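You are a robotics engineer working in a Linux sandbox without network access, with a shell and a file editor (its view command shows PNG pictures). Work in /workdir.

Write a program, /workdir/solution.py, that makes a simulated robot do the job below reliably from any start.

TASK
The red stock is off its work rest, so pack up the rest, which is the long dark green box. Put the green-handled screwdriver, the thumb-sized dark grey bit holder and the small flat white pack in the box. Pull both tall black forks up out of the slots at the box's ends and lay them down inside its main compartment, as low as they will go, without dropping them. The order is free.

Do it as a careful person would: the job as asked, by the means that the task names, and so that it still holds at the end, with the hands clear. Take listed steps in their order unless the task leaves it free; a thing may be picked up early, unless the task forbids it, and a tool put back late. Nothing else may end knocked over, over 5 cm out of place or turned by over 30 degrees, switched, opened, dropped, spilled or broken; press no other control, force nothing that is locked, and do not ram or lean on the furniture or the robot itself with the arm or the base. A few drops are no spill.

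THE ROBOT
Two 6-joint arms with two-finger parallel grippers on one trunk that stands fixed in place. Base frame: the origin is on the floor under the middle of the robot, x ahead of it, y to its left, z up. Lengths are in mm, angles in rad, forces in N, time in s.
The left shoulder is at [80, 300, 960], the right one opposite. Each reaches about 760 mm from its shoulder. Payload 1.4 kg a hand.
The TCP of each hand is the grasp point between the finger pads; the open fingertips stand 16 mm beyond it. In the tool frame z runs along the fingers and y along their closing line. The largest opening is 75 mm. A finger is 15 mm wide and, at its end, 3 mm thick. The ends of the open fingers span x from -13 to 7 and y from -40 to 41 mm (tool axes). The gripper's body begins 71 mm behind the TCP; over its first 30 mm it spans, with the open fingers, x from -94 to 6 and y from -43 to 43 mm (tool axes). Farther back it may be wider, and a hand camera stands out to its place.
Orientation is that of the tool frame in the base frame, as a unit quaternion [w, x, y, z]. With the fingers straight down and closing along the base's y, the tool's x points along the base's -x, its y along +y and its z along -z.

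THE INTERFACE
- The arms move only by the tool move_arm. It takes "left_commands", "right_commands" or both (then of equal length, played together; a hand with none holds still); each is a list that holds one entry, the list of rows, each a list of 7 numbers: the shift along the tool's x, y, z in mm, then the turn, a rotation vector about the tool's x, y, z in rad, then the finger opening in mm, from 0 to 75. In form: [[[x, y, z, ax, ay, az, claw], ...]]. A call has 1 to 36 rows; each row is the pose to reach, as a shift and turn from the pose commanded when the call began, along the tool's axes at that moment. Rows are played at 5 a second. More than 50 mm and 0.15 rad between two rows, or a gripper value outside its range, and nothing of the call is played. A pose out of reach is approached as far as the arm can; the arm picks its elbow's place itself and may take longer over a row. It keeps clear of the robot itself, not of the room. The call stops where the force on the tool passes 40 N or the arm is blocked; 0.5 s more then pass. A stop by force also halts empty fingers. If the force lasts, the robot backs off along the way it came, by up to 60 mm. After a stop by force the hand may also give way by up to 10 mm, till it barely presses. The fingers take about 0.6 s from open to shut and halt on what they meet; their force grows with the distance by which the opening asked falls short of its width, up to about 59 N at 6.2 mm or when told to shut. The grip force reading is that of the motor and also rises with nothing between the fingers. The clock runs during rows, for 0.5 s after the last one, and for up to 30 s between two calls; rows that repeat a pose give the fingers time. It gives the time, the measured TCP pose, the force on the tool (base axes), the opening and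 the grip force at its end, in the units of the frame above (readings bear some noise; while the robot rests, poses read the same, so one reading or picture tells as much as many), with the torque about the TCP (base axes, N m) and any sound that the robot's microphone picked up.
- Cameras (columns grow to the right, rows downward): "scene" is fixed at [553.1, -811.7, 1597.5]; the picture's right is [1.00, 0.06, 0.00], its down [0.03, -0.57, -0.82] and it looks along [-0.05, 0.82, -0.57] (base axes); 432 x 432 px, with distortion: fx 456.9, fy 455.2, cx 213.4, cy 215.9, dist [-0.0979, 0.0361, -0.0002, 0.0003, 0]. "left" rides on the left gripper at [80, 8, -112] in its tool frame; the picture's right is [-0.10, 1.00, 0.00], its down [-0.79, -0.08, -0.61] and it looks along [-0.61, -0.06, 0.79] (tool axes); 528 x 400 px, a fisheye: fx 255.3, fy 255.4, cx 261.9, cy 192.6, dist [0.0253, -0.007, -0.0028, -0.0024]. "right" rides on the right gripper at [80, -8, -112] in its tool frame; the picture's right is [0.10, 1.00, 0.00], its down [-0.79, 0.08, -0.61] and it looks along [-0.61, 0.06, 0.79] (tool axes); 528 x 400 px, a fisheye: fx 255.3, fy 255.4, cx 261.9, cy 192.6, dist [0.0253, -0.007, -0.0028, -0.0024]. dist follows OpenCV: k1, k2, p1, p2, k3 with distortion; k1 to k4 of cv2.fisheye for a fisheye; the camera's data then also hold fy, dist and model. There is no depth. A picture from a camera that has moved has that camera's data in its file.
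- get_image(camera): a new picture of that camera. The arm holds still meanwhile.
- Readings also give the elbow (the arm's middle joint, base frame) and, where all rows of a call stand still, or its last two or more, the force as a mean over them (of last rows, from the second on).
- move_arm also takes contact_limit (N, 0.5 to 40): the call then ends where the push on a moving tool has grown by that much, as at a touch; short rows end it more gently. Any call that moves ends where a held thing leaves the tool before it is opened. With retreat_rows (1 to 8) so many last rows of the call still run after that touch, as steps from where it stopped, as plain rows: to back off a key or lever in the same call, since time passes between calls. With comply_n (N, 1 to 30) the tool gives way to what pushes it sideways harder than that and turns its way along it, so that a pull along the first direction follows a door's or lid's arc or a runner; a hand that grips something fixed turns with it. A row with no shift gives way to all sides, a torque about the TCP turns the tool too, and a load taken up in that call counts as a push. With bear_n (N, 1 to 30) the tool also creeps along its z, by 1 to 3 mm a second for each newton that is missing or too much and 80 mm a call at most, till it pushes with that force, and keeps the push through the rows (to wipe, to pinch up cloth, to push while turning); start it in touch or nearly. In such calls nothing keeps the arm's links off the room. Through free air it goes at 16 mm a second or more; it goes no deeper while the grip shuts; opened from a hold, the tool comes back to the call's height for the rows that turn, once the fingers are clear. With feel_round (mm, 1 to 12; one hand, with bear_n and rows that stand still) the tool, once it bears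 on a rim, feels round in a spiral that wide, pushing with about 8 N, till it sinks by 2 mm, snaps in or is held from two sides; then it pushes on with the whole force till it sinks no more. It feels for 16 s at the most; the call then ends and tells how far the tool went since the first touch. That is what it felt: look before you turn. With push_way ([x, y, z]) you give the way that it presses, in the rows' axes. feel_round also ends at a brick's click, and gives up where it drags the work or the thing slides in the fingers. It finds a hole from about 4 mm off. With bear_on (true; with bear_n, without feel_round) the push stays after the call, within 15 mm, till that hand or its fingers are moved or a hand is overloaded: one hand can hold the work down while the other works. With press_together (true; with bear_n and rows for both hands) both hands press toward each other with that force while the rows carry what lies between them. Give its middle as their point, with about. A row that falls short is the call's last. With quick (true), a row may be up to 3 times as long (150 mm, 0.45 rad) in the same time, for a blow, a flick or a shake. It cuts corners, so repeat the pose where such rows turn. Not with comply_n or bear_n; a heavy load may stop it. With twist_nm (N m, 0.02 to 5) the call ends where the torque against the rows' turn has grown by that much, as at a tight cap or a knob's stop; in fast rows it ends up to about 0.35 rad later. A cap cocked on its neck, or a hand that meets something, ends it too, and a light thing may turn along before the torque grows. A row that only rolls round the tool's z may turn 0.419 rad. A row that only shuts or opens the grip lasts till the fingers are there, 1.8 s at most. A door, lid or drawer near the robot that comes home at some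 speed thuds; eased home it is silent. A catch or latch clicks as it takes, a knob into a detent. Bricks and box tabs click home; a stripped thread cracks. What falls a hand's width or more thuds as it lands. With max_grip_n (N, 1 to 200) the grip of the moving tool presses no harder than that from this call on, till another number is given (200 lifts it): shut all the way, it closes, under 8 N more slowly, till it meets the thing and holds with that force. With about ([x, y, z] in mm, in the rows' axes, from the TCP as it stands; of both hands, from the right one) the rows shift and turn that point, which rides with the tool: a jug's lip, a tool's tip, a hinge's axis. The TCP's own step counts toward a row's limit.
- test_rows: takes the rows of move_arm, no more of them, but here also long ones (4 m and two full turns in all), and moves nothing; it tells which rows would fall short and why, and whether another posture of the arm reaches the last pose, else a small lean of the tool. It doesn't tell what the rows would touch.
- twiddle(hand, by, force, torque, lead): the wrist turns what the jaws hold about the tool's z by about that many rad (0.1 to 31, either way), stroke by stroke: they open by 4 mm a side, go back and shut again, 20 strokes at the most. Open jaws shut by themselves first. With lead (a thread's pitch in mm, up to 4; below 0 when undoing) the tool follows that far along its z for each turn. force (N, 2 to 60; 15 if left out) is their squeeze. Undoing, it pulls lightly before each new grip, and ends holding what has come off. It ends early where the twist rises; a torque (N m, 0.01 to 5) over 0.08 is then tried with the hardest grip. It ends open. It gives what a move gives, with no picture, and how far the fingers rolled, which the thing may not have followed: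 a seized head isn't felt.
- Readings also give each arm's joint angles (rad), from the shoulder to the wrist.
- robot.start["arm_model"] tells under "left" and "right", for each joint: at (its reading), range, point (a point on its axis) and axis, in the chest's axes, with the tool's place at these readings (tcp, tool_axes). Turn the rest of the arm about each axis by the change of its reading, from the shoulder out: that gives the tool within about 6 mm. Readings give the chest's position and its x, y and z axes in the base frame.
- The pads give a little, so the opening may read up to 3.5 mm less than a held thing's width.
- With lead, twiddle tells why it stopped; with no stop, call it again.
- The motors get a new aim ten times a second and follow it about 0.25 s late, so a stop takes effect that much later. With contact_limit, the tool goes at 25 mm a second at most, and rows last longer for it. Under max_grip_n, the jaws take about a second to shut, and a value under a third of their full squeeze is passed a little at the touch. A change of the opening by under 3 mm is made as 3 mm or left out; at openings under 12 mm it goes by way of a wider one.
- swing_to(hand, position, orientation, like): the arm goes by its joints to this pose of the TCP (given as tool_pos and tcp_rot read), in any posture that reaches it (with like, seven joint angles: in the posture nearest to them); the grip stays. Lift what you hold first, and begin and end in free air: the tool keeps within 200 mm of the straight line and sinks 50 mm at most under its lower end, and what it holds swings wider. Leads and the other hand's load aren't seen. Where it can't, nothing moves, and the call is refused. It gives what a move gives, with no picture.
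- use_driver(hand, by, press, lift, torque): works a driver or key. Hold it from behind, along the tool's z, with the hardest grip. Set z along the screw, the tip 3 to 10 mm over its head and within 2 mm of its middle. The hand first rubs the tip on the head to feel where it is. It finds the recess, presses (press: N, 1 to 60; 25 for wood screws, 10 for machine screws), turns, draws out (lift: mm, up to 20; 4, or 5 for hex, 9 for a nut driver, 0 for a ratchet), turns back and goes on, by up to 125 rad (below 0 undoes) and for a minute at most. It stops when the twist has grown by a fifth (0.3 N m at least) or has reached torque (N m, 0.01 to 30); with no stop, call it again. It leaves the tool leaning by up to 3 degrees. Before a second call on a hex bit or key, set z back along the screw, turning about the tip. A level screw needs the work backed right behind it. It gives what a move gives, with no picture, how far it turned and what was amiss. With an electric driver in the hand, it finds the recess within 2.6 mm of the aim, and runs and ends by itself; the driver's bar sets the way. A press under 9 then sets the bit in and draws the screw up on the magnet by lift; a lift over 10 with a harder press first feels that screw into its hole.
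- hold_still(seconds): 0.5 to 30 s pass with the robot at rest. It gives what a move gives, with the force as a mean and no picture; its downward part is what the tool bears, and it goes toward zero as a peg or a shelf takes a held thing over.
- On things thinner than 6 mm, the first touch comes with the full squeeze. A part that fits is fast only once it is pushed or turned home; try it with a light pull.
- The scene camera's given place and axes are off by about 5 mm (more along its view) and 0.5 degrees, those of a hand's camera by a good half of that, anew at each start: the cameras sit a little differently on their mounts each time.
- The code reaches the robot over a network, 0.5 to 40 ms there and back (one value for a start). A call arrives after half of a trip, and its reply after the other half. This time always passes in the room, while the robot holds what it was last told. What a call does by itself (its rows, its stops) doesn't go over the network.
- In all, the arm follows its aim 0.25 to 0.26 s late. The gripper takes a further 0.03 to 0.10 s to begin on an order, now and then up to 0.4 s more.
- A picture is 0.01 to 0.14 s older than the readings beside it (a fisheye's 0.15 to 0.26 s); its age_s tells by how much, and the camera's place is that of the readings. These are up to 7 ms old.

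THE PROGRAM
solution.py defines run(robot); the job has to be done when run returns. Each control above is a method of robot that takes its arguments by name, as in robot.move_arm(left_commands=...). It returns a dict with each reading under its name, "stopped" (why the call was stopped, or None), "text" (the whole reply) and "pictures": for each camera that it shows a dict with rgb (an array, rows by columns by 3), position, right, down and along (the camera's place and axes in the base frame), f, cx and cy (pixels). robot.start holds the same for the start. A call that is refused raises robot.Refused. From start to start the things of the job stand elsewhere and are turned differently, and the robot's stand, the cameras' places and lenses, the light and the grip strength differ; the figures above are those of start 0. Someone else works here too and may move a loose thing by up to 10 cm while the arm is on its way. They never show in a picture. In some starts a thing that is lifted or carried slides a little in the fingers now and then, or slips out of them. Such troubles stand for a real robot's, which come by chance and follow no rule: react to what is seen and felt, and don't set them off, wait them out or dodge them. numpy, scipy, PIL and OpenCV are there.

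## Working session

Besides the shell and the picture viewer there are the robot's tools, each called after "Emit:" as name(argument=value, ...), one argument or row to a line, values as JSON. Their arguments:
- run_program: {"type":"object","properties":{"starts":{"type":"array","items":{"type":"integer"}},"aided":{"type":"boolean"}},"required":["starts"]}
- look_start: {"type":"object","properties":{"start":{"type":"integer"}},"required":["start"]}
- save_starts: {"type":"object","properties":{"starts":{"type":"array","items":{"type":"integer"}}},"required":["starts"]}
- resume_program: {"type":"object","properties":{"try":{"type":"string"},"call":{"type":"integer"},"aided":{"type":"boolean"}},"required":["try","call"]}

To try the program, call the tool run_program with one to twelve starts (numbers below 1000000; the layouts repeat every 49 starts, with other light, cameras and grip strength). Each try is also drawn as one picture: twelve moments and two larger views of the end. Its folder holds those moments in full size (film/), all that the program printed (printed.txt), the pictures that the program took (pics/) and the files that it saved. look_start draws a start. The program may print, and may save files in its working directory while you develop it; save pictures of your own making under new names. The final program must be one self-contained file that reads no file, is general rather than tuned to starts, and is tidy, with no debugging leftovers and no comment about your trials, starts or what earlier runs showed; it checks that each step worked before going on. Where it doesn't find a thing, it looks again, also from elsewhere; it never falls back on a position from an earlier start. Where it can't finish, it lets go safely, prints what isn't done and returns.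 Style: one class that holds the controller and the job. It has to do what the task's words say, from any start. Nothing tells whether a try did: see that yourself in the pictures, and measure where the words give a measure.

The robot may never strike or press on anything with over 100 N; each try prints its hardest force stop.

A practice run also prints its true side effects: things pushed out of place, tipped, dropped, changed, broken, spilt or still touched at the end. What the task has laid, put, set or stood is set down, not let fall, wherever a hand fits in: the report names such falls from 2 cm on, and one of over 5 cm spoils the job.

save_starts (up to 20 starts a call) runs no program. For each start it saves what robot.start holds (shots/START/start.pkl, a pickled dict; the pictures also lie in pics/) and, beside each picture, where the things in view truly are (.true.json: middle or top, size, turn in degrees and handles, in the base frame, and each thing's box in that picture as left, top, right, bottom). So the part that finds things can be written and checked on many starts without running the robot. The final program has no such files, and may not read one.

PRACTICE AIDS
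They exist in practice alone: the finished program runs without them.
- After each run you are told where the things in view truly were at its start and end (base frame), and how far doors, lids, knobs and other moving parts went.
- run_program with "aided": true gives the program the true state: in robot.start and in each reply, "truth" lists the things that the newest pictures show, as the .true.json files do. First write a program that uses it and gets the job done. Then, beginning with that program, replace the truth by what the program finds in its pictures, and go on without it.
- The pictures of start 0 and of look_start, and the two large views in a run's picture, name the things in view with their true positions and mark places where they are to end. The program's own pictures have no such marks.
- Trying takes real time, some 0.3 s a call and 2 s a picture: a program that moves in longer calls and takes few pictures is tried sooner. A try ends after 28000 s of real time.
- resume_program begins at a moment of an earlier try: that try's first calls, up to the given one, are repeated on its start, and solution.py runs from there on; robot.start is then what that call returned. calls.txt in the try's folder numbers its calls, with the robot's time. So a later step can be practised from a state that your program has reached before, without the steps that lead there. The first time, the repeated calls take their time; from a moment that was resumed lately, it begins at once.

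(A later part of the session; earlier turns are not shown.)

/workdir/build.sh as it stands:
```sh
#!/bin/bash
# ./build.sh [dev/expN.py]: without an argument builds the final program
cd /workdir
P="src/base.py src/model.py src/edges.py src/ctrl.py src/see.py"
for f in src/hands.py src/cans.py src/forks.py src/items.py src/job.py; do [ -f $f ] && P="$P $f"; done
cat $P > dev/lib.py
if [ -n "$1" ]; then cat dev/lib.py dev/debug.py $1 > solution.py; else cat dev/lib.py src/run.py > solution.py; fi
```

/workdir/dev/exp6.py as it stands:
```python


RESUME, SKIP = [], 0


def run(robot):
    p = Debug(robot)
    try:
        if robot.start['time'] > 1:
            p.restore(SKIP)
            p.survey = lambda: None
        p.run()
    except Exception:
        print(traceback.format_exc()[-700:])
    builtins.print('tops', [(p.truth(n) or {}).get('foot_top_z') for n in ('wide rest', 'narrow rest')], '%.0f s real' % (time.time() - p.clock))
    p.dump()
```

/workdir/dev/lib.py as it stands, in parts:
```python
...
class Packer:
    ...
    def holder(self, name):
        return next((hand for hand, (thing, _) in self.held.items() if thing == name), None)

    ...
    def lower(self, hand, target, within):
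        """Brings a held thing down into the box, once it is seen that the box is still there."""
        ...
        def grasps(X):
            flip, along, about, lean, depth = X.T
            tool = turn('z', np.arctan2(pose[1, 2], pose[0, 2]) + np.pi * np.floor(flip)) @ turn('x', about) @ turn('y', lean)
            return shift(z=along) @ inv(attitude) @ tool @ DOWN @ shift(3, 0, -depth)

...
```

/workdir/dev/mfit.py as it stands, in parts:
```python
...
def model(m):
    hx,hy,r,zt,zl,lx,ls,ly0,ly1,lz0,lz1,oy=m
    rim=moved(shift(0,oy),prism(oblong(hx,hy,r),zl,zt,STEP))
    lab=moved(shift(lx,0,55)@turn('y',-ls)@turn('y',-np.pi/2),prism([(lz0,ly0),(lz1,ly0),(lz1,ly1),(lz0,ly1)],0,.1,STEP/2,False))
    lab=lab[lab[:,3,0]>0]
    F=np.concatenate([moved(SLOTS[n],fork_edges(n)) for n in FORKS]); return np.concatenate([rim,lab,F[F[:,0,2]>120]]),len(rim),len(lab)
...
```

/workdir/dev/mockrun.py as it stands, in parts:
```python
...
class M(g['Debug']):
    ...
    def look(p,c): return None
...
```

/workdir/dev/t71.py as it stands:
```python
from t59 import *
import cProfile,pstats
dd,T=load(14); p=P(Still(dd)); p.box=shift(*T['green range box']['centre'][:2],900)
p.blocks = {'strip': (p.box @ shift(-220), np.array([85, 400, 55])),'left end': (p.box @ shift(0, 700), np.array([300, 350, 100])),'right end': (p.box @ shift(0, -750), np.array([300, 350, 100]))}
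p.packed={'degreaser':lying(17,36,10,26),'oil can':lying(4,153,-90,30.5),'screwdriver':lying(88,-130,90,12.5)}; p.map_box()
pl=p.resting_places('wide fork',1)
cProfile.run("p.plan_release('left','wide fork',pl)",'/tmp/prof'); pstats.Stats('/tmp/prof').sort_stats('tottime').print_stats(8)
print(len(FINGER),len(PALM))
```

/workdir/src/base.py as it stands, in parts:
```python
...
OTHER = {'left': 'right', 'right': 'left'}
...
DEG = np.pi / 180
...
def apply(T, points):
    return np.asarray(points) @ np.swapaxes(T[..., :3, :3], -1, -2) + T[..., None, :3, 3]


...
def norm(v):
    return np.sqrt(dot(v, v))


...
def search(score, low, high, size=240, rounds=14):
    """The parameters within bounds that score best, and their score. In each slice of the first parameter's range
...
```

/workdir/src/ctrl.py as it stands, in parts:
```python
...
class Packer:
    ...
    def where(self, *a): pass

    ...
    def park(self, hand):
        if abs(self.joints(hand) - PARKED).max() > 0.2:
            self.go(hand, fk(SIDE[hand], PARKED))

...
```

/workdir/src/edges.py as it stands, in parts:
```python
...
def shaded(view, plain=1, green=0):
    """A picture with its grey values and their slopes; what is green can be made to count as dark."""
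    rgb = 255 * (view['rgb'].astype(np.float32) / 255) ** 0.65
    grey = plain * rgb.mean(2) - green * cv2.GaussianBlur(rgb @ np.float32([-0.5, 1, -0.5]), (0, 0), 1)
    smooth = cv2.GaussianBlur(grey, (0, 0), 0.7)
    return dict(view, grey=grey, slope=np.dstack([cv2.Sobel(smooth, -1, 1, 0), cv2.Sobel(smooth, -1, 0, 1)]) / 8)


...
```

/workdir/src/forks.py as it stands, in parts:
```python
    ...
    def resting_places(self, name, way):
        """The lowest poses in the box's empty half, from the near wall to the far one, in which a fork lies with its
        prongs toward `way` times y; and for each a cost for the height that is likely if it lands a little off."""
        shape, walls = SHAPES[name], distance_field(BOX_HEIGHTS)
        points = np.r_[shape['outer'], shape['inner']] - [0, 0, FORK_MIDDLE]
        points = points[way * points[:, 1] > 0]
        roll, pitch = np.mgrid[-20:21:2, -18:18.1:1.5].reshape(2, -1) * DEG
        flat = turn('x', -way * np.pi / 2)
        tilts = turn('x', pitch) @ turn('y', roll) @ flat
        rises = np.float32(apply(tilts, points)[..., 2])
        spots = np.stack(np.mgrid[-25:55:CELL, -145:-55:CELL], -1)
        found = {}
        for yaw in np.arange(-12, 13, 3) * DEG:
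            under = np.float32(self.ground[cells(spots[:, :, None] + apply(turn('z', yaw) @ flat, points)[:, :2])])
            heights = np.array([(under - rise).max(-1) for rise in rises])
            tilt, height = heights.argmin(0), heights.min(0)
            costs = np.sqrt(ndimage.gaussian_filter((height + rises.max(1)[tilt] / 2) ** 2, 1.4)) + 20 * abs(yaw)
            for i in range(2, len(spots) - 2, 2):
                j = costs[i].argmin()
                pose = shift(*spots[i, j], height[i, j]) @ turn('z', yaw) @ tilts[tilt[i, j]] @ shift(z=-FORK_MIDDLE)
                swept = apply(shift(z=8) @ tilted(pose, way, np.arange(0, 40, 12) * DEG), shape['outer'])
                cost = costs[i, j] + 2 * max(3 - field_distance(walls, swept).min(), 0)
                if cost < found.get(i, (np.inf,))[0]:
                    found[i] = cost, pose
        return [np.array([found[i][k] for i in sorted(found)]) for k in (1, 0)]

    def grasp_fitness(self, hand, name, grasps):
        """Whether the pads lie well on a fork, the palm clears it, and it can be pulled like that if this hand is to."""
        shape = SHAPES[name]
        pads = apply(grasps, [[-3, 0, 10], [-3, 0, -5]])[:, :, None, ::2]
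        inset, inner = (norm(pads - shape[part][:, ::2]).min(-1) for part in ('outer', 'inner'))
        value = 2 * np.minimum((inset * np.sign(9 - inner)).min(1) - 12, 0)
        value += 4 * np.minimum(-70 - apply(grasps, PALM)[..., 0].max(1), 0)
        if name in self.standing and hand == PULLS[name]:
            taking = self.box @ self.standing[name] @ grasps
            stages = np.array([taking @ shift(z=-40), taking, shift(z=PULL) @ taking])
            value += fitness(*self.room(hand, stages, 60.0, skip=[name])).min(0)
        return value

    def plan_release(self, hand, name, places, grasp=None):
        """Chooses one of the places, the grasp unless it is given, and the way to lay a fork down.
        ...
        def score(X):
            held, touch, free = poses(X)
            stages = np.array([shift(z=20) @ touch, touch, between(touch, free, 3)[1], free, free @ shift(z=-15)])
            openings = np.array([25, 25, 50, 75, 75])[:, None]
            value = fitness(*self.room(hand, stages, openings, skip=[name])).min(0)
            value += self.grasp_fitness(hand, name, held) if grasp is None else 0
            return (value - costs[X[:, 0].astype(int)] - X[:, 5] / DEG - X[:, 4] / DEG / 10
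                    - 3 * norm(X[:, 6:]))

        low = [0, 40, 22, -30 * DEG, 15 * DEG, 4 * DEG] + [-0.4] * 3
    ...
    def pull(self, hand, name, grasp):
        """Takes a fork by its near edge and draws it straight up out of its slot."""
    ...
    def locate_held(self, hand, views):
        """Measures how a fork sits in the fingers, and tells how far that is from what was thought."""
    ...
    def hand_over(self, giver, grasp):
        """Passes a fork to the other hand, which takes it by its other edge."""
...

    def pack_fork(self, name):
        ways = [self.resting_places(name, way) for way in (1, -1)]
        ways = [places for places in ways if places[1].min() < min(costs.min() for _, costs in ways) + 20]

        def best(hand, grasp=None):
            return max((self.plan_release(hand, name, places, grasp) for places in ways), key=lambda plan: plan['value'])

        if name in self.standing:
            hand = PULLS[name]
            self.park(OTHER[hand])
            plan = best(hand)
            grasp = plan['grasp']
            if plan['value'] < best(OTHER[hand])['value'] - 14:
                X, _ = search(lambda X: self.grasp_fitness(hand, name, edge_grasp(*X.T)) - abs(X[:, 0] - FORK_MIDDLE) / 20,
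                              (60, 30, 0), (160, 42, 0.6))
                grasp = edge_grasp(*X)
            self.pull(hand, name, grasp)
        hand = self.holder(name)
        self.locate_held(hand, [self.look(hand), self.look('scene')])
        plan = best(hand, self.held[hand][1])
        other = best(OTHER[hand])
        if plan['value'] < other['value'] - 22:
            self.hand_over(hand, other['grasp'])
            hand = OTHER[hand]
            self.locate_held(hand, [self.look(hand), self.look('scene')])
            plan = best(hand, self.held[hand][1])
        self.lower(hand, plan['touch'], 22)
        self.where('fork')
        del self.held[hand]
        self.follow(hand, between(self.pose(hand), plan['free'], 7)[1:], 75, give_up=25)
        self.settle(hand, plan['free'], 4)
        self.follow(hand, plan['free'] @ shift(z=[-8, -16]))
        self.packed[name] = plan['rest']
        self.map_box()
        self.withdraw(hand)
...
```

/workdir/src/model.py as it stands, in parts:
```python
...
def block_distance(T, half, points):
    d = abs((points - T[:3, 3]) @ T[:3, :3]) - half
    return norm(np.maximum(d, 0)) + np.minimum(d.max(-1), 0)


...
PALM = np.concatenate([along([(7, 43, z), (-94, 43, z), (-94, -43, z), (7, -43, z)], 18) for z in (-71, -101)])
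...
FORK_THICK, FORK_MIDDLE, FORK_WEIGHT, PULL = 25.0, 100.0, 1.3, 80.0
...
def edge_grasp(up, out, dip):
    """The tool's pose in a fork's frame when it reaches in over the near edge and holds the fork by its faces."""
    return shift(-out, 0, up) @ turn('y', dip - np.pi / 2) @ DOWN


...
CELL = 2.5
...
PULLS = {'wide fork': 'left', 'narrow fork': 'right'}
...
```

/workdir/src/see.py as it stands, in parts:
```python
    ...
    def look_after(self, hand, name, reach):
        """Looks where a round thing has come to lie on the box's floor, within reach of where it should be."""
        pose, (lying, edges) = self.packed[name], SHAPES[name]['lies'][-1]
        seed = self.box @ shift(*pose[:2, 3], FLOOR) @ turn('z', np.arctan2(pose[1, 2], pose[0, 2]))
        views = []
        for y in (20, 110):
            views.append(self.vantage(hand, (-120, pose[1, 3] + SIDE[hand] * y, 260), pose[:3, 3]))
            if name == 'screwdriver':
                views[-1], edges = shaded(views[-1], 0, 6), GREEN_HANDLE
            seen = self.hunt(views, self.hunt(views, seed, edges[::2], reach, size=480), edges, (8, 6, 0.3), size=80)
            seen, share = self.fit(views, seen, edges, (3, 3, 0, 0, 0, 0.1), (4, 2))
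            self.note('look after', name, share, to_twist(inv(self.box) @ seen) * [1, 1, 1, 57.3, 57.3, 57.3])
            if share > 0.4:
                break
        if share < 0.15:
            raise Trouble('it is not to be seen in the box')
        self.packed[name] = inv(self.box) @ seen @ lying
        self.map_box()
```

```bash
cd /workdir; python - <<'E'
s=open('src/model.py').read()
s=s.replace('''    d = abs((points - T[:3, 3]) @ T[:3, :3]) - half
    return norm(np.maximum(d, 0)) + np.minimum(d.max(-1), 0)
''','''    x, y, z = (abs(points @ T[:3, k] - T[:3, 3] @ T[:3, k]) - half[k] for k in range(3))
    outside = np.sqrt(np.maximum(x, 0) ** 2 + np.maximum(y, 0) ** 2 + np.maximum(z, 0) ** 2)
    return outside + np.minimum(np.maximum(np.maximum(x, y), z), 0)
''')
open('src/model.py','w').write(s)

s=open('src/forks.py').read()
s=s.replace("spots = np.stack(np.mgrid[-25:55:CELL, -145:-55:CELL], -1)","spots = np.stack(np.mgrid[-5:53:CELL, -145:-55:CELL], -1)")
s=s.replace('''            return (value - costs[X[:, 0].astype(int)] - X[:, 5] / DEG - X[:, 4] / DEG / 10
                    - 3 * norm(X[:, 6:]))
''','''            first, last = X[:, 4:6].T / DEG
            return (value - costs[X[:, 0].astype(int)] - first / 10 - last - 1.5 * np.maximum(last - 12, 0)
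                    - 3 * norm(X[:, 6:]))
''')
a=s.index('    def pack_fork'); b=s.index("        self.lower(hand, plan['touch'], 22)")
s=s[:a]+'''    def pack_fork(self, name):
        ways = [self.resting_places(name, way) for way in (1, -1)]
        ways = [places for places in ways if places[1].min() < min(costs.min() for _, costs in ways) + 20]

        def best(hand, grasp=None):
            return max((self.plan_release(hand, name, places, grasp) for places in ways), key=lambda plan: plan['value'])

        hand = self.holder(name) or PULLS[name]
        other = best(OTHER[hand])
        if name in self.standing:
            self.park(OTHER[hand])
            plan = best(hand)
            grasp = plan['grasp']
            if plan['value'] < other['value'] - 14:
                X, _ = search(lambda X: self.grasp_fitness(hand, name, edge_grasp(*X.T)) - abs(X[:, 0] - FORK_MIDDLE) / 20,
                              (60, 30, 0), (160, 42, 0.6))
                grasp = edge_grasp(*X)
            self.pull(hand, name, grasp)
        self.locate_held(hand, [self.look(hand), self.look('scene')])
        plan = best(hand, self.held[hand][1])
        if plan['value'] < other['value'] - 22:
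            self.hand_over(hand, other['grasp'])
            hand = OTHER[hand]
            self.locate_held(hand, [self.look(hand), self.look('scene')])
            plan = best(hand, self.held[hand][1])
'''+s[b:]
open('src/forks.py','w').write(s)
E
./build.sh dev/exp6.py; cd dev;  OMP_NUM_THREADS=1 python t71.py | tail -18 | head -12; export OMP_NUM_THREADS=1; (timeout 500 python mockrun.py 14 11 9 > /tmp/a.txt 2>&1 & timeout 500 python mockrun.py 37 0 > /tmp/b.txt 2>&1; wait); cat /tmp/a.txt /tmp/b.txt | grep -v "# \(held\|slot\|lowered\|offered\|room\)" | grep -v " -[0-9]\{3,\}\.[0-9]* \[" | sed 's/\(-[0-9]*\.[0-9]\)[0-9]* /\1 /' | cut -c1-150
```

```text
         98112 function calls (98110 primitive calls) in 5.881 seconds

   Ordered by: internal time
   List reduced from 174 to 8 due to restriction <8>

   ncalls  tottime  percall  cumtime  percall filename:lineno(function)
      148    1.840    0.012    1.840    0.012 {built-in method scipy.ndimage._nd_image.geometric_transform}
      371    0.766    0.002    0.770    0.002 /workdir/dev/lib.py:47(apply)
     2368    0.734    0.000    0.809    0.000 /workdir/dev/lib.py:171(<genexpr>)
      592    0.666    0.001    1.475    0.002 /workdir/dev/lib.py:170(block_distance)
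      148    0.519    0.004    2.803    0.019 /workdir/dev/lib.py:260(field_distance)
START 14
   # tool left -4.4 [ 0.2 34.1  0.6 -0.   8. ]
   # tool left -10.7 [ -1.3   1.    0.7 -42.1  -9.2]
   # tool left -11.8 [ -0.9   1.    0.7 -17.8 -11.1]
   # item screwdriver left -34.0 [-114.8    8.9   -0.2    0.7    6.7   39.9  -73.   133.6  -33.2  -43.4   12.1]
   # item screwdriver left -42.3 [-168.9   -0.1    0.4   10.     5.2   26.3  -87.1  118.7  -30.5  -44.7    9.8]
   # item bit holder left -4.3 [-177.3   27.4   23.8    5.     5.7  -63.7  148.     0.3   -0.    -0.     1.1]
   # item pack left -4.0 [-176.7   41.3   -1.4   17.     0.   -58.3   95.6    1.7    0.4    2.9    1. ]
   # release wide fork right 1.0 -66.4 [ 5.5 40.2 38.   2.7 40.7 12.2 12.5 18.7  4.8] [[  25.  -120.    37.3]]
   # release wide fork right -1.0 -47.734658169098445 [ 8.7 85.5 36.6 11.9 39.7  4.   1.3 17.8  1.2] [[  40.  -110.    37.7]]
   # release wide fork left 1.0 -51.4 [  6.6 143.3  37.5  12.6  48.5   4.  -11.   20.3  -5.5] [[  30.  -120.    37.7]]
   # release wide fork left 1.0 -51.3 [  6.4 153.1  22.   -2.2  48.4   4.  -11.   20.6  -4.7] [[  30.  -120.    37.7]]
   # release narrow fork left 1.0 -79.0 [  8.4 119.2  24.3  12.9  21.4   4.    4.1   7.3  -4. ] [[ 40.  -57.5  76.5]]
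   # release narrow fork left -1.0 -78.42987292882971 [ 10.   40.   22.  -30.   31.9   4.2  -2.6  20.3  17.3] [[  45.  -100.    67.6]]
   # release narrow fork right 1.0 -87.2 [  6.7 100.8  31.4   9.   35.7   7.9  20.3  22.9  12. ] [[  30.  -122.5   63.4]]
   # release narrow fork right -1.0 -78.00918127328072 [  5.8  86.6  31.5  18.   33.5   4.  -14.8   4.1  22.2] [[ 25.  -95.   67.6]]
   # release narrow fork right -1.0 -77.72719465523257 [  5.5 157.1  23.  -30.   32.    4.  -11.   10.   19.5] [[ 25.  -95.   67.6]]
All is packed.
tops [[950.0, 1168.0], [950.0, 1181.0]] 163 s real
163s
START 11
   # tool right -34.7 [ 0.3 35.   0.8  0.4  8. ]
   # tool right -0.0 [  0.1   0.7   2.  -40.5  -1. ]
   # tool right -0.0 [  0.1   0.7   1.9 -24.5 -11.1]
   # item screwdriver right -22.1 [-264.7  -12.9    0.     9.7    7.    75.1 -101.7  106.   -11.8  -45.8   12.1]
   # item bit holder left -22.1 [-205.8   40.3  -14.3    5.     6.8  -52.6  145.2    4.9   -5.6   -0.6   16.2]
   # item bit holder right -30.0 [-21.   47.5  11.7   4.9   6.6 -49.1  79.5  -7.3   5.4   0.9  24.2]
   # item pack right -14.1 [-141.5   47.3   25.7   17.     3.4  -51.8   77.5   -6.6    5.5    0.9    8.9]
   # release wide fork right 1.0 -46.6 [ 2.  40.  35.3 12.1 38.6 11.4 17.7 19.4 -0.7] [[  10.  -120.    24.5]]
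   # release wide fork right -1.0 -42.149015504314484 [  2.4 144.9  34.3 -23.8  39.8  12.   15.4  19.8   7.6] [[  10.  -105.    24.5]]
   # hand over -13.6 [-172.8  111.1  275.9   16.6   -4.6  -39.7]
   # release wide fork right 1.0 -51.4 [  3.9 134.2  24.  -12.5  40.8  11.7  -2.   18.4  -7.1] [[  15.  -120.    24.5]]
   # release wide fork right -1.0 -42.089391145063324 [  2.8 124.3  31.5 -14.   37.7  12.   14.6  21.9   7.7] [[  10.  -105.    24.5]]
   # release narrow fork right 1.0 -62.5 [  3.8 113.1  27.3  11.9  28.8   4.    4.   20.4  -1.1] [[  15.  -125.    53.9]]
   # release narrow fork right -1.0 -60.61095231155116 [  4.6  85.1  29.9  16.   30.2   5.5 -14.1  18.7  -2.6] [[ 20.  -97.5  49.5]]
   # release narrow fork right 1.0 -62.5 [  3.2  88.8  23.  -12.6  27.3   4.    2.9  22.9  -3.1] [[  15.  -125.    53.9]]
   # release narrow fork right -1.0 -60.31730560940936 [  4.1 139.3  40.8 -24.3  26.8   5.4 -16.6  21.    0.7] [[ 20.  -97.5  49.5]]
All is packed.
tops [[950.0, 1168.0], [950.0, 1181.0]] 163 s real
163s
START 9
   # tool left -3.1 [ 0.6 28.   0.6  0.1  7.8]
   # tool left -9.3 [ -1.3   1.    0.7 -42.1 -12. ]
   # tool left -8.4 [ -0.9   0.8  -2.1 -45.9  -4.2]
   # item screwdriver left -27.1 [-10.2   5.9   2.4   3.7   7.   57.5 -72.2 119.3 -21.9 -45.8  12.1]
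   # item bit holder left -4.0 [  4.7  27.   -8.3   5.    5.1 -64.5 134.4  -0.1   0.1   0.1   1. ]
   # item pack left -11.2 [ -9.2  53.    5.   16.3   4.8 -59.7  87.5  -1.1  -0.2  13.1   1.3]
   # release wide fork right 1.0 -81.9 [ 5.7 41.6 38.8  1.3 38.5 18.2 15.9 16.9  5.5] [[  25.  -120.    37.3]]
   # release wide fork right -1.0 -59.41252270491455 [ 8.1 80.4 40.  18.  39.5 12.   2.1 13.8 -2. ] [[  40.  -110.    37.7]]
   # release wide fork left 1.0 -44.9 [  2.8  84.   39.   17.8  39.9   9.7 -21.1  21.8 -11. ] [[  10.  -120.    24.5]]
   # release wide fork left -1.0 -61.882907305734655 [  6.4 117.   40.5   0.7  37.9   4.  -22.6  22.9 -12.4] [[  30.  -107.5   37.5]]
   # release wide fork left 1.0 -43.0 [  2.4  61.4  38.  -24.8  40.3   5.5 -21.1  22.4 -10.8] [[  10.  -120.    24.5]]
   # release narrow fork left 1.0 -64.1 [  6.  124.3  30.5  13.3  24.8   4.   -2.1  19.5  -2. ] [[  25.  -122.5   55.5]]
   # release narrow fork left -1.0 -60.88964603116856 [  7.7  40.4  22.9 -29.8  27.9   4.6  -1.3  22.    5.1] [[  35.  -100.    49.5]]
   # release narrow fork right -1.0 -65.48351673533239 [ 7.8 87.7 37.9 16.9 26.5  6.3  5.2 13.6 -1.8] [[  35.  -100.    49.5]]
   # release narrow fork right -1.0 -63.47556988013003 [  7.7 158.9  30.7  13.   26.3   6.8 -11.6  -2.7  22.3] [[  35.  -100.    49.5]]
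All is packed.
tops [[950.0, 1168.0], [950.0, 1181.0]] 146 s real
146s
START 37
   # tool left -11.5 [ 0.4 22.   0.8  0.   8. ]
   # tool right -3.0 [  0.2   0.8   2.  -29.2  -0.9]
   # tool right -0.0 [  0.6   0.8   2.3 -38.4  -3.4]
   # item screwdriver right -82.7 [355.   53.9  12.4   7.7   7.   68.2 -61.6  49.9 -28.8 -44.7  13.1]
   # item screwdriver left -79.9 [-129.1   51.8    3.1    9.7    6.7   21.3  -61.8   63.1   26.3  -42.    27.7]
   # item screwdriver left -77.1 [-150.1   50.7    0.1    9.8    6.9   18.5  -49.    58.8   30.6  -42.4   27.3]
   # item screwdriver right -86.3 [ -30.2   53.7   12.3    9.8    7.    60.  -173.4   49.3   15.6  -19.8   13.3]
   # item screwdriver right -23.9 [ -70.6   12.8    2.8   10.     7.    71.2 -138.8   65.6   22.3  -45.8    9.9]
   # item screwdriver left -87.5 [-77.7  43.7   0.1   6.3   6.2  20.  -88.8  51.1   2.5 -37.3  13.7]
   # item screwdriver left 1.115444155952348 [-126.    34.8   -0.     0.     7.    75.4  -91.8  -11.7  -38.5   16.3   26.3]
   # item screwdriver right -23.9 [ -70.6   12.8    2.8   10.     7.    71.2 -138.8   65.6   22.3  -45.8    9.9]
   # item screwdriver left -87.5 [-77.7  43.7   0.1   6.3   6.2  20.  -88.8  51.1   2.5 -37.3  13.7]
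   # item bit holder left -10.0 [-141.    31.9   27.2    5.     6.8  -59.   148.5    2.    -2.    -0.1    5.1]
   # item pack left -2.8 [-86.6  38.  -28.3  17.    0.  -58.6  97.2   0.3  -0.2  -0.1   1. ]
   # release wide fork right 1.0 -51.7 [ 8.8 40.9 36.7  9.9 39.6  4.   0.5 17.7 -1. ] [[  40.  -120.    37.7]]
   # release wide fork right -1.0 -46.273914661458505 [ 4.  49.7 31.5  9.4 40.9  4.  22.8 22.9  5.7] [[  15.  -105.    24.5]]
   # release wide fork left 1.0 -81.4 [  8.1 144.9  36.1   9.1  38.6  17.6  -2.1  11.    0.6] [[  40.  -120.    37.7]]
   # hand over -4.1 [-80.7  32.3 215.6  -4.4   3.1  68.5]
   # release wide fork right 1.0 -51.7 [ 8.5 55.3 41.4 41.9 39.4  4.   1.3 18.3 -0.4] [[  40.  -120.    37.7]]
   # release wide fork right -1.0 -45.56581718471014 [  3.3 157.9  30.3 -24.6  41.5   4.   22.9  22.7   5.7] [[  15.  -105.    24.5]]
   # release narrow fork left 1.0 -73.6 [  7.4 160.   30.5  16.7  20.1   4.   10.2   1.8 -20.9] [[  35.  -120.    57.5]]
   # release narrow fork left -1.0 -64.49795818985106 [  7.8  40.5  27.3 -29.1  27.5   8.2 -14.2  20.4  -1. ] [[  35.  -100.    49.5]]
   # release narrow fork right 1.0 -63.2 [  4.  101.7  35.3   8.7  29.4   4.   17.4  22.9  14. ] [[  15.  -125.    53.9]]
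   # release narrow fork right -1.0 -61.34054486962011 [  4.6 100.5  34.6  12.   36.7   5.6  -7.6  13.6 -11.6] [[ 20.  -97.5  49.5]]
   # release narrow fork right 1.0 -64.4 [ 5.5 86.4 26.1 -3.  24.4  4.   9.9 21.  10.6] [[  25.  -122.5   56. ]]
   # release narrow fork right -1.0 -61.152950953648464 [  4.4  76.8  38.3 -23.2  36.3   5.6  -8.4  13.8  -9.8] [[ 20.  -97.5  49.5]]
All is packed.
tops [[950.0, 1168.0], [950.0, 1181.0]] 216 s real
216s
START 0
   # tool left -8.2 [ 0.  30.4  0.7 -0.   8. ]
   # tool right -0.0 [  0.3   0.6   2.3 -40.5  -2.4]
   # tool right -0.0 [  0.5   0.6   2.1 -37.1  -1.4]
   # item screwdriver right -22.1 [-296.   -24.3   -0.3    5.6    7.    69.5  -72.6   94.9   -2.8  -36.2   11.6]
   # item screwdriver left -63.9 [ -2.   12.5  -0.1  -1.6   7.   22.5 -77.2 128.4 -44.1 -41.   16.8]
   # item bit holder left -4.8 [-314.5   30.7   27.1    4.9    2.5  -67.9  133.9    0.1   -0.4    5.4    1.2]
   # item pack right -6.6 [ 10.7  58.7 -19.4  16.5   6.8 -49.7  90.4  82.7  -0.4  -2.4   1. ]
   # release wide fork right 1.0 -33.4 [  2.5  40.   38.3  17.3  39.5   4.   18.7  22.9 -11.1] [[  10.  -120.    24.5]]
   # release wide fork right -1.0 -31.99016549552025 [ 1.1 97.5 29.9  7.6 46.3  4.  -2.8 22.9 -0.5] [[   5.  -105.    24.5]]
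   # release wide fork left 1.0 -63.5 [  8.5 129.4  37.9   8.4  39.2   8.8  -3.3  13.7  -5.5] [[  40.  -120.    37.7]]
   # hand over -2.3 [-42.7  29.  187.5  -8.8   0.2  46. ]
   # release wide fork right 1.0 -36.5 [  2.6 118.2  30.3 -24.5  42.7   7.1   7.   22.8  -0.3] [[  10.  -120.    24.5]]
   # release wide fork right -1.0 -31.96979853556785 [  1.5 158.1  24.1 -19.   46.    4.   -3.6  22.9   1.9] [[   5.  -105.    24.5]]
   # release narrow fork left 1.0 -64.3 [  7.5 134.1  25.   13.5  20.7   4.    1.3   7.6  -0.7] [[  35.  -120.    57.5]]
   # release narrow fork left -1.0 -63.6606264101207 [  7.2  46.2  22.1 -28.2  28.1   7.6  -5.4  19.4  -1.5] [[  35.  -100.    49.5]]
   # release narrow fork right 1.0 -62.4 [  3.6 109.5  30.   16.5  27.6   4.    4.6  21.4  -1.8] [[  15.  -125.    53.9]]
   # release narrow fork right -1.0 -60.43044280487766 [  4.5  84.9  34.8  16.1  27.4   5.4 -15.6  22.   -5. ] [[ 20.  -97.5  49.5]]
   # release narrow fork right 1.0 -62.3 [  2.2  66.7  37.6 -14.2  33.2   4.    2.7  22.9  -4.2] [[  10.  -125.    53.4]]
   # release narrow fork right -1.0 -60.33913222862942 [  4.4 111.3  30.1 -14.1  27.2   5.4 -16.6  20.    3.1] [[ 20.  -97.5  49.5]]
All is packed.
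tops [[950.0, 1168.0], [950.0, 1181.0]] 167 s real
167s
```

```bash
cd /workdir; python - <<'E'
s=open('src/forks.py').read()
s=s.replace('''        value += 4 * np.minimum(-70 - apply(grasps, PALM)[..., 0].max(1), 0)
''','''        value += 4 * np.minimum(-70 - apply(grasps, PALM)[..., 0].max(1), 0) - abs(grasps[:, 2, 3] - FORK_MIDDLE) / 30
''')
s=s.replace("""X, _ = search(lambda X: self.grasp_fitness(hand, name, edge_grasp(*X.T)) - abs(X[:, 0] - FORK_MIDDLE) / 20,
                              (60, 30, 0), (160, 42, 0.6))""","""X, _ = search(lambda X: self.grasp_fitness(hand, name, edge_grasp(*X.T)), (60, 30, 0), (160, 42, 0.6))""")
s=s.replace('''    def grasp_fitness(self, hand, name, grasps):
        """Whether the pads lie well on a fork, the palm clears it, and it can be pulled like that if this hand is to."""''','''    def grasp_fitness(self, hand, name, grasps):
        """Whether the pads lie well on a fork, near its middle, the palm clears it, and it can be pulled like that."""''')
open('src/forks.py','w').write(s)
s=open('src/see.py').read()
s=s.replace('''            if share > 0.4:
                break
''','''            self.where('can', 'hex driver', 'button', 'jag')
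            if share > 0.4:
                break
''')
open('src/see.py','w').write(s)
E
./build.sh dev/exp6.py
```

```text
(no output)
```

Emit:
run_program(
  starts=[128,127,130,135],
  aided=true,
)

```text
start 128: the program ran to its end; ended at 869 s after 464 calls; force stops 0; side effects: none; picture: runs/020_start128/film.png
truly, at the start (base frame, mm): green hex driver middle [421.0, 286.0, 911.0], turned -90.0 degrees; green range box middle [680.0, 110.0, 957.0], turned -90.0 degrees; grey bit holder middle [428.0, 87.0, 926.0], turned 46.0 degrees; white patch pack middle [496.0, -110.0, 925.0], turned 1.0 degrees; narrow rest fork middle [678.0, -150.0, 1065.0], turned -90.0 degrees; wide rest fork middle [678.0, 363.0, 1059.0], turned -90.0 degrees; yellow rag middle [490.0, 565.0, 946.0], its own corners [[479.0, 496.0, 933.0], [476.0, 615.0, 902.0], [509.0, 614.0, 901.0], [538.0, 538.0, 972.0]], 42% lying open; bore solvent bottle middle [500.0, 550.0, 940.0], turned -90.0 degrees; top tool unit drawer middle [612.0, 515.0, 779.0], slid to 0.0 (shut 0.0, open 475.0); job card middle [672.0, 680.0, 900.0], its own corners [[631.0, 741.0, 900.0], [637.0, 615.0, 900.0], [713.0, 619.0, 900.0], [707.0, 745.0, 900.0]], 100% lying open; right counter cupboard door middle [414.0, -382.0, 511.0], turned to 0.0 degrees (shut 0.0, open 108.0); steel parts tray middle [700.0, -370.0, 909.0], turned -94.0 degrees; second tool unit drawer middle [612.0, 515.0, 635.0], slid to 0.0 (shut 0.0, open 475.0)
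truly, at the end (base frame, mm): green hex driver middle [775.0, -12.0, 923.0], turned 4.0 degrees; green range box middle [680.0, 110.0, 957.0], turned -90.0 degrees; grey bit holder middle [623.0, 258.0, 938.0], turned 55.0 degrees; white patch pack middle [621.0, 198.0, 937.0], turned 0.0 degrees; narrow rest fork middle [702.0, 2.0, 949.0], turned 90.0 degrees; wide rest fork middle [709.0, -5.0, 924.0], turned -81.0 degrees; yellow rag middle [490.0, 565.0, 946.0], its own corners [[479.0, 496.0, 933.0], [476.0, 615.0, 902.0], [509.0, 614.0, 901.0], [538.0, 538.0, 972.0]], 42% lying open; bore solvent bottle middle [500.0, 550.0, 940.0], turned -90.0 degrees
truly, parts that move: top tool unit drawer slides from 0 (shut) to 475 (open) mm: 0 at the start, 0 to 0 on the way, 0 at the end; right counter cupboard door turns from 0 (shut) to 108 (open) degrees: 0 at the start, 0 to 0 on the way, 0 at the end; second tool unit drawer slides from 0 (shut) to 475 (open) mm: 0 at the start, 0 to 0 on the way, 0 at the end; oil spray button slides from 0 (shut) to 3 (open) mm: -0 at the start, -0 to -0 on the way, -0 at the end; left counter cupboard door turns from 0 (shut) to 108 (open) degrees: 0 at the start, 0 to 0 on the way, 0 at the end
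making room: the hand does not get to it
All is packed.
tops [[912.0, 937.0], [937.0, 962.0]] 940 s real

start 127: the program ran to its end; ended at 1073 s after 572 calls; force stops 0; side effects: none; picture: runs/020_start127/film.png
truly, at the start (base frame, mm): green hex driver middle [421.0, 86.0, 911.0], turned -90.0 degrees; green range box middle [680.0, -90.0, 957.0], turned -90.0 degrees; grey bit holder middle [421.0, -136.0, 926.0], turned -5.0 degrees; white patch pack middle [408.0, -210.0, 925.0], turned 48.0 degrees; narrow rest fork middle [678.0, -350.0, 1065.0], turned -90.0 degrees; wide rest fork middle [678.0, 163.0, 1059.0], turned -90.0 degrees; yellow rag middle [490.0, 365.0, 946.0], its own corners [[479.0, 296.0, 933.0], [476.0, 415.0, 902.0], [509.0, 414.0, 901.0], [538.0, 338.0, 972.0]], 42% lying open; bore solvent bottle middle [500.0, 350.0, 940.0], turned -90.0 degrees; top tool unit drawer middle [612.0, 315.0, 779.0], slid to 0.0 (shut 0.0, open 475.0); second tool unit drawer middle [612.0, 315.0, 635.0], slid to 0.0 (shut 0.0, open 475.0); left counter cupboard door middle [414.0, -186.0, 511.0], turned to 0.0 degrees (shut 0.0, open 108.0); job card middle [672.0, 480.0, 900.0], its own corners [[631.0, 541.0, 900.0], [637.0, 415.0, 900.0], [713.0, 419.0, 900.0], [707.0, 545.0, 900.0]], 100% lying open; white degreaser can middle [698.0, -93.0, 938.0], turned -64.0 degrees
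truly, at the end (base frame, mm): green hex driver middle [774.0, -221.0, 923.0], turned 177.0 degrees; green range box middle [680.0, -90.0, 957.0], turned -90.0 degrees; grey bit holder middle [643.0, 54.0, 938.0], turned 86.0 degrees; white patch pack middle [636.0, -15.0, 937.0], turned 97.0 degrees; narrow rest fork middle [718.0, -203.0, 949.0], turned -109.0 degrees; wide rest fork middle [706.0, -203.0, 924.0], turned 64.0 degrees; yellow rag middle [490.0, 365.0, 946.0], its own corners [[479.0, 296.0, 933.0], [476.0, 415.0, 902.0], [509.0, 414.0, 901.0], [538.0, 338.0, 972.0]], 42% lying open; bore solvent bottle middle [500.0, 350.0, 940.0], turned -90.0 degrees
truly, parts that move: top tool unit drawer slides from 0 (shut) to 475 (open) mm: 0 at the start, 0 to 0 on the way, 0 at the end; second tool unit drawer slides from 0 (shut) to 475 (open) mm: 0 at the start, 0 to 0 on the way, 0 at the end; left counter cupboard door turns from 0 (shut) to 108 (open) degrees: 0 at the start, 0 to 0 on the way, 0 at the end; oil spray button slides from 0 (shut) to 3 (open) mm: -0 at the start, -0 to -0 on the way, -0 at the end; ink pad lid turns from 0 (shut) to 150 (open) degrees: 150 at the start, 150 to 150 on the way, 150 at the end
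All is packed.
tops [[912.0, 937.0], [937.0, 962.0]] 1126 s real

start 130: the program ran to its end; ended at 1006 s after 521 calls; force stops 0; side effects: none; picture: runs/020_start130/film.png
truly, at the start (base frame, mm): green hex driver middle [421.0, 336.0, 911.0], turned -90.0 degrees; green range box middle [680.0, 160.0, 957.0], turned -90.0 degrees; grey bit holder middle [384.0, 246.0, 926.0], turned -179.0 degrees; white patch pack middle [461.0, 90.0, 925.0], turned -88.0 degrees; narrow rest fork middle [678.0, -100.0, 1065.0], turned -90.0 degrees; wide rest fork middle [678.0, 413.0, 1059.0], turned -90.0 degrees; bore solvent bottle middle [500.0, 600.0, 940.0], turned -90.0 degrees; yellow rag middle [490.0, 615.0, 946.0], its own corners [[479.0, 546.0, 933.0], [476.0, 665.0, 902.0], [509.0, 664.0, 901.0], [538.0, 588.0, 972.0]], 42% lying open; top tool unit drawer middle [612.0, 565.0, 779.0], slid to 0.0 (shut 0.0, open 475.0); right counter cupboard door middle [414.0, -332.0, 511.0], turned to 0.0 degrees (shut 0.0, open 108.0); steel parts tray middle [700.0, -320.0, 909.0], turned -94.0 degrees; gun oil spray can middle [684.0, 276.0, 942.0], turned -3.0 degrees; red rifle stock middle [559.0, -692.0, 923.0], turned -90.0 degrees; oil spray button middle [680.0, 196.0, 942.0], slid to -0.0 (shut 0.0, open 3.0); barrelled rifle action middle [452.0, -797.0, 919.0], turned -90.0 degrees; second tool unit drawer middle [612.0, 565.0, 635.0], slid to 0.0 (shut 0.0, open 475.0)
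truly, at the end (base frame, mm): green hex driver middle [775.0, 120.0, 923.0], turned 176.0 degrees; green range box middle [680.0, 160.0, 957.0], turned -90.0 degrees; grey bit holder middle [614.0, 309.0, 938.0], turned -100.0 degrees; white patch pack middle [617.0, 246.0, 937.0], turned -89.0 degrees; narrow rest fork middle [710.0, 52.0, 949.0], turned -59.0 degrees; wide rest fork middle [713.0, 44.0, 924.0], turned -63.0 degrees; yellow rag middle [490.0, 615.0, 946.0], its own corners [[479.0, 546.0, 933.0], [476.0, 665.0, 902.0], [509.0, 664.0, 901.0], [538.0, 588.0, 972.0]], 42% lying open; bore solvent bottle middle [500.0, 600.0, 940.0], turned -90.0 degrees; barrelled rifle action middle [452.0, -797.0, 919.0], turned -90.0 degrees
truly, parts that move: top tool unit drawer slides from 0 (shut) to 475 (open) mm: 0 at the start, 0 to 0 on the way, 0 at the end; right counter cupboard door turns from 0 (shut) to 108 (open) degrees: 0 at the start, 0 to 0 on the way, 0 at the end; oil spray button slides from 0 (shut) to 3 (open) mm: -0 at the start, -0 to -0 on the way, -0 at the end; second tool unit drawer slides from 0 (shut) to 475 (open) mm: 0 at the start, 0 to 0 on the way, 0 at the end; left counter cupboard door turns from 0 (shut) to 108 (open) degrees: 0 at the start, 0 to 0 on the way, 0 at the end
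All is packed.
tops [[912.0, 937.0], [937.0, 962.0]] 1071 s real

start 135: the program ran to its end; ended at 1146 s after 608 calls; force stops 0; side effects: none; picture: runs/020_start135/film.png
truly, at the start (base frame, mm): green hex driver middle [421.0, 186.0, 911.0], turned -90.0 degrees; green range box middle [680.0, 10.0, 957.0], turned -90.0 degrees; grey bit holder middle [477.0, 121.0, 926.0], turned 105.0 degrees; white patch pack middle [444.0, -33.0, 925.0], turned -37.0 degrees; narrow rest fork middle [678.0, -250.0, 1065.0], turned -90.0 degrees; wide rest fork middle [678.0, 263.0, 1059.0], turned -90.0 degrees; bore solvent bottle middle [500.0, 450.0, 940.0], turned -90.0 degrees; yellow rag middle [490.0, 465.0, 946.0], its own corners [[479.0, 396.0, 933.0], [476.0, 515.0, 902.0], [509.0, 514.0, 901.0], [538.0, 438.0, 972.0]], 42% lying open; top tool unit drawer middle [612.0, 415.0, 779.0], slid to 0.0 (shut 0.0, open 475.0); second tool unit drawer middle [612.0, 415.0, 635.0], slid to 0.0 (shut 0.0, open 475.0); gun oil spray can middle [684.0, 126.0, 942.0], turned -3.0 degrees; steel parts tray middle [700.0, -470.0, 909.0], turned -94.0 degrees; right counter cupboard door middle [414.0, -482.0, 511.0], turned to 0.0 degrees (shut 0.0, open 108.0); left counter cupboard door middle [414.0, -86.0, 511.0], turned to 0.0 degrees (shut 0.0, open 108.0)
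truly, at the end (base frame, mm): green hex driver middle [709.0, -100.0, 923.0], turned 179.0 degrees; green range box middle [680.0, 10.0, 957.0], turned -90.0 degrees; grey bit holder middle [624.0, 158.0, 938.0], turned 73.0 degrees; white patch pack middle [622.0, 106.0, 937.0], turned 0.0 degrees; narrow rest fork middle [733.0, -90.0, 967.0], turned -171.0 degrees; wide rest fork middle [729.0, -104.0, 943.0], turned 9.0 degrees; yellow rag middle [490.0, 465.0, 946.0], its own corners [[479.0, 396.0, 933.0], [476.0, 515.0, 902.0], [509.0, 514.0, 901.0], [538.0, 438.0, 972.0]], 42% lying open; bore solvent bottle middle [500.0, 450.0, 940.0], turned -90.0 degrees
truly, parts that move: top tool unit drawer slides from 0 (shut) to 475 (open) mm: 0 at the start, 0 to 0 on the way, 0 at the end; second tool unit drawer slides from 0 (shut) to 475 (open) mm: 0 at the start, 0 to 0 on the way, 0 at the end; right counter cupboard door turns from 0 (shut) to 108 (open) degrees: 0 at the start, 0 to 0 on the way, 0 at the end; left counter cupboard door turns from 0 (shut) to 108 (open) degrees: 0 at the start, 0 to 0 on the way, 0 at the end; oil spray button slides from 0 (shut) to 3 (open) mm: -0 at the start, -0 to -0 on the way, -0 at the end; ink pad lid turns from 0 (shut) to 150 (open) degrees: 150 at the start, 150 to 150 on the way, 150 at the end
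All is packed.
tops [[912.0, 973.0], [936.0, 998.0]] 1195 s real
```

```bash
cd /workdir; cp solution.py dev/good_020.py; for s in 128 127 130 135; do echo == $s; grep '!!\|# \(room\|look after\|lowered\|tool\|refind\)\|= \(gun\|white deg\|green hex\|flat\)' runs/020_start$s/debug.txt | sed 's/\(\.[0-9][0-9]\)[0-9]*/\1/g; s/, .tilt.*//' | cut -c1-110 | uniq | awk '/=/{if(seen[$0]++)next}1'; done
```

```text
== 128
   # tool left -3.96 [ 0.2 31.5  0.6  0.   8. ]
   # refind oil can 0.54 [-2.6 -1.1  0.3 -0.   0.   0.3]
   = gun oil spray can    [  7. 147.  42.] {'yaw': -4.0
   = white degreaser can  [18. -3. 38.] {'yaw': -64.0
   # look after oil can 0.50 [  1.5 149.   12.    0.    0.  -93.7]
   = green hex driver     [-259.  176.   11.] {'yaw': -90.0
   = white degreaser can  [18. -2. 38.] {'yaw': -64.0
   = flat black jag case  [ 76. 131.  23.] {'yaw': -90.0
   # room 48.91 36.88 38.0 0.00
   # tool left -12.00 [ -1.2   1.    0.7 -39.8  -8.9]
   # refind degreaser 0.71 [ 2.6 -0.  -0.   0.  -0.   0.3]
!! making room: the hand does not get to it
   # room 48.91 36.88 38.0 0.00
   # tool left -12.00 [ -1.2   1.    0.7 -39.8  -8.9]
   # refind degreaser 0.73 [ 4.2  2.1 -0.1 -0.   0.  -0.2]
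   = white degreaser can  [10. 26. 38.] {'yaw': -73.0
   # look after degreaser 0.46 [22.9 32.5 12.  -0.  -0.  17.4]
   = flat black jag case  [ 76. 132.  23.] {'yaw': -90.0
   # room 10.81 8.12 7.10 8.61
   # tool left -9.96 [ -0.9   0.9   0.8 -27.4 -12. ]
   # refind degreaser 0.80 [-4.4  1.1  0.2 -0.   0.  -0.4]
   = white degreaser can  [11. 31. 38.] {'yaw': -79.0
   = gun oil spray can    [  7. 147.  43.] {'yaw': -4.0
   # look after degreaser 0.45 [18.8 34.5 12.   0.  -0.  11.5]
   # room 3.33 4.20 4.93 14.58
   # refind screwdriver 0.64 [ 3.1  1.7  0.2  0.   0.  -1.6]
   # lowered 1.56
   # look after screwdriver 0.19 [  90.6  -91.9   12.     0.     0.  -101.9]
   = green hex driver     [  88. -123.   23.] {'yaw': -4.0
   = white degreaser can  [13. 32. 38.] {'yaw': -78.0
   # look after screwdriver 0.27 [  89.5  -91.9   12.     0.     0.  -101.3]
   # refind bit holder 0.47 [-0.4 -1.7 -0.  -0.  -0.   0. ]
   # lowered 4.11
   = green hex driver     [  89. -123.   23.] {'yaw': -4.0
   # refind pack 0.61 [1.5 0.6 0.1 0.  0.  0.5]
   # lowered 1.48
   # lowered 2.97
   = green hex driver     [  95. -122.   23.] {'yaw': 4.0
   # lowered 2.26
!! All is packed.
== 127
   # tool right -24.29 [ 0.7 35.   0.7  0.4  8. ]
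   # refind oil can 0.71 [ 0.2  0.5  0.2 -0.   0.   0. ]
   = gun oil spray can    [  7. 153.  42.] {'yaw': -3.0
   = white degreaser can  [18. -2. 38.] {'yaw': -64.0
   # look after oil can 0.68 [  4.  150.3  12.    0.    0.  -94.2]
   = green hex driver     [-259.  176.   11.] {'yaw': -90.0
   = gun oil spray can    [  6. 152.  42.] {'yaw': -4.0
   = flat black jag case  [ 76. 132.  23.] {'yaw': -90.0
   # room 50.48 38.13 38.0 0.00
   # tool right -0.02 [  0.1   0.7   2.  -24.9 -11.2]
   # refind degreaser 0.54 [ 1.2 -4.8  0.   0.  -0.   0.5]
   = white degreaser can  [ 7. 24. 38.] {'yaw': -68.0
   = gun oil spray can    [  6. 152.  43.] {'yaw': -4.0
   # look after degreaser 0.42 [19.8 26.8 12.   0.  -0.  22.2]
   = white degreaser can  [ 7. 23. 38.] {'yaw': -68.0
   # room 20.63 13.50 11.33 4.10
   # tool right -0.00 [  0.1   0.7   1.9 -24.3 -10.6]
   # refind degreaser 0.56 [-6.8 -3.6  0.3 -0.  -0.   1. ]
   = white degreaser can  [ 6. 28. 38.] {'yaw': -71.0
   # look after degreaser 0.60 [14.3 29.4 12.  -0.  -0.  18.9]
   # room 15.27 9.20 7.81 7.32
   # tool right -0.00 [  0.1   0.7   1.7 -23.   -9.8]
   # refind degreaser 0.62 [-1.9 -3.1  0.2 -0.   0.  -0.4]
   = white degreaser can  [ 6. 32. 38.] {'yaw': -74.0
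   # look after degreaser 0.63 [12.9 32.1 12.   0.  -0.  16.7]
   = white degreaser can  [ 6. 31. 38.] {'yaw': -74.0
   # room 10.68 6.36 4.91 9.52
   # tool right -0.00 [  0.1   0.6   1.9 -25.  -11.4]
   # refind degreaser 0.60 [ 0.  -4.1  0.  -0.  -0.   0.1]
   # look after degreaser 0.68 [12.  32.5 12.  -0.  -0.  16. ]
   # room 9.57 5.72 4.24 10.27
   # tool right -0.00 [  0.9   1.   -0.7 -35.3  -5.1]
   # refind degreaser 0.75 [-0.6 -2.8 -0.1  0.   0.   1. ]
   = white degreaser can  [ 6. 32. 38.] {'yaw': -75.0
   # look after degreaser 0.62 [12.1 32.4 12.   0.  -0.  15.8]
   # refind screwdriver 0.7 [-3.1  3.3  0.5 -0.  -0.  -0.4]
   # lowered 5.66
   # look after screwdriver 0.33 [  87.9 -103.2   12.     0.    -0.   -96.5]
   = green hex driver     [  91. -131.   23.] {'yaw': 174.0
   # look after screwdriver 0.36 [  89.4 -103.4   12.     0.    -0.   -94.8]
   # refind bit holder 0.66 [-0.1 -1.   0.2  0.  -0.  -0. ]
   # lowered 2.48
   # refind pack 0.80 [ 3.  -0.7 -0.2  0.  -0.  -0.9]
   # lowered 2.08
   # lowered 2.34
   = green hex driver     [  94. -131.   23.] {'yaw': 177.0
   # lowered 2.17
!! All is packed.
== 130
   # tool left -2.60 [0.  7.5 0.6 0.2 7.9]
   # refind oil can 0.44 [-0.3  1.5 -0.1 -0.   0.   0.3]
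   = gun oil spray can    [  9. 152.  42.] {'yaw': -3.0
   = white degreaser can  [18. -2. 38.] {'yaw': -64.0
   # look after oil can 0.52 [ -6.3 151.   12.    0.    0.  -92.8]
   = green hex driver     [-259.  176.   11.] {'yaw': -90.0
   = gun oil spray can    [ -2. 153.  43.] {'yaw': -3.0
   = flat black jag case  [ 76. 132.  23.] {'yaw': -90.0
   # room 50.13 43.04 38.0 0.00
   # tool left -10.84 [ -1.1   1.    0.7 -35.6 -10.8]
   # refind degreaser 0.63 [ 0.1 -0.1 -0.1  0.   0.  -0. ]
   = white degreaser can  [16. 14. 38.] {'yaw': -79.0
   # look after degreaser 0.76 [  21.6   17.8   12.     0.     0.  -169.6]
   = white degreaser can  [16. 14. 38.] {'yaw': -80.0
   # room 18.95 23.96 20.61 15.87
   # tool left -1.68 [-0.   0.9  1.5 -0.1 -4. ]
   # refind degreaser 0.78 [ 1.6  4.  -0.1  0.  -0.  -0.3]
   = white degreaser can  [13. 31. 38.] {'yaw': -80.0
   # look after degreaser 0.68 [  17.8   32.4   12.    -0.     0.  -169.1]
   = white degreaser can  [13. 29. 38.] {'yaw': -80.0
   # room 4.85 9.13 5.55 15.34
   # tool left -1.02 [-0.   0.8  1.5 -0.3 -5.4]
   # refind degreaser 0.72 [-0.1  3.8 -0.2  0.  -0.  -0.6]
   = white degreaser can  [11. 35. 38.] {'yaw': -78.0
   # look after degreaser 0.69 [  15.9   38.4   12.     0.     0.  -167.7]
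   # room 0.19 3.28 -0.70 13.96
   # refind screwdriver 0.62 [ 0.9  2.6  0.4 -0.   0.  -1. ]
   # lowered 3.08
   # look after screwdriver 0.3 [ 89.  -70.4  12.    0.   -0.   92.6]
   = green hex driver     [ 90. -42.  23.] {'yaw': 180.0
   # look after screwdriver 0.32 [ 89.1 -73.6  12.    0.   -0.   91.4]
   # refind bit holder 0.59 [ 0.  -1.2  0.2 -0.   0.  -0. ]
   # lowered 1.87
   # refind pack 0.80 [ 0.6  2.  -0.1 -0.  -0.  -0.2]
   # lowered 1.36
   # lowered 2.28
   = green hex driver     [ 95. -40.  23.] {'yaw': 176.0
   # lowered 2.09
!! All is packed.
== 135
   # tool left -10.37 [ 1.6 32.5 -0.7 -0.2  8. ]
   # refind oil can 0.36 [-2.1  1.6 -0.   0.  -0.  -0.9]
   = gun oil spray can    [  9. 147.  42.] {'yaw': -2.0
   = white degreaser can  [18. -2. 38.] {'yaw': -64.0
   # look after oil can 0.60 [  6.6 147.8  12.    0.    0.  -91.7]
   = green hex driver     [-259.  176.   11.] {'yaw': -90.0
   = flat black jag case  [ 76. 132.  23.] {'yaw': -90.0
   # room 47.52 31.90 38.0 0.00
   # tool right -0.63 [  0.3   0.9   2.  -36.2  -1. ]
   # refind degreaser 0.69 [ 2.2  0.1 -0.4 -0.  -0.   0. ]
   = white degreaser can  [ 7. 23. 38.] {'yaw': -67.0
   # look after degreaser 0.72 [  14.9   24.    12.     0.     0.  -156.1]
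   = white degreaser can  [ 8. 20. 38.] {'yaw': -66.0
   # room 24.89 9.34 14.77 2.47
   # tool right -0.03 [  0.2   0.7   2.1 -32.8  -7. ]
   # refind degreaser 0.60 [-0.3  2.2 -0.3 -0.   0.  -1. ]
   # look after degreaser 0.62 [  14.9   27.2   12.     0.     0.  -157.1]
   = white degreaser can  [ 7. 24. 38.] {'yaw': -67.0
   # room 20.89 6.62 11.89 3.46
   # tool right -0.02 [  0.4   0.9   2.1 -37.3  -1.7]
   # refind degreaser 0.72 [ 1.4  2.5 -0.3 -0.  -0.  -0.1]
   = white degreaser can  [ 7. 25. 38.] {'yaw': -68.0
   # look after degreaser 0.72 [  14.3   28.2   12.     0.     0.  -158.2]
   # room 18.97 5.60 10.69 4.50
   # tool right -0.01 [  0.5   0.8   2.3 -38.6  -3. ]
   # refind degreaser 0.51 [-0.1  1.8 -0.4  0.  -0.  -0.9]
   = white degreaser can  [ 7. 26. 38.] {'yaw': -69.0
   # look after degreaser 0.69 [  14.6   29.1   12.     0.     0.  -158.7]
   # room 17.61 4.96 9.98 5.05
   # refind screwdriver 0.59 [ 5.5 -0.2  0.1 -0.   0.  -1.8]
   # lowered 1.69
   # refind screwdriver 0.66 [ 3.1  0.3  0.5 -0.   0.   0.7]
   # lowered 8.13
   # look after screwdriver 0.41 [  89.6 -134.1   12.     0.    -0.    96.1]
   = green hex driver     [  86. -104.   23.] {'yaw': -171.0
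   = gun oil spray can    [  9. 147.  43.] {'yaw': -2.0
   # refind bit holder 0.5 [ 0.   4.4  0.1  0.  -0.   0. ]
   # lowered 1.20
   # refind pack 0.88 [-1.8  2.6 -0.2 -0.  -0.  -0.1]
   # lowered 0.93
   # lowered 4.06
   = green hex driver     [  29. -110.   23.] {'yaw': 179.0
   # lowered 1.64
!! All is packed.
```

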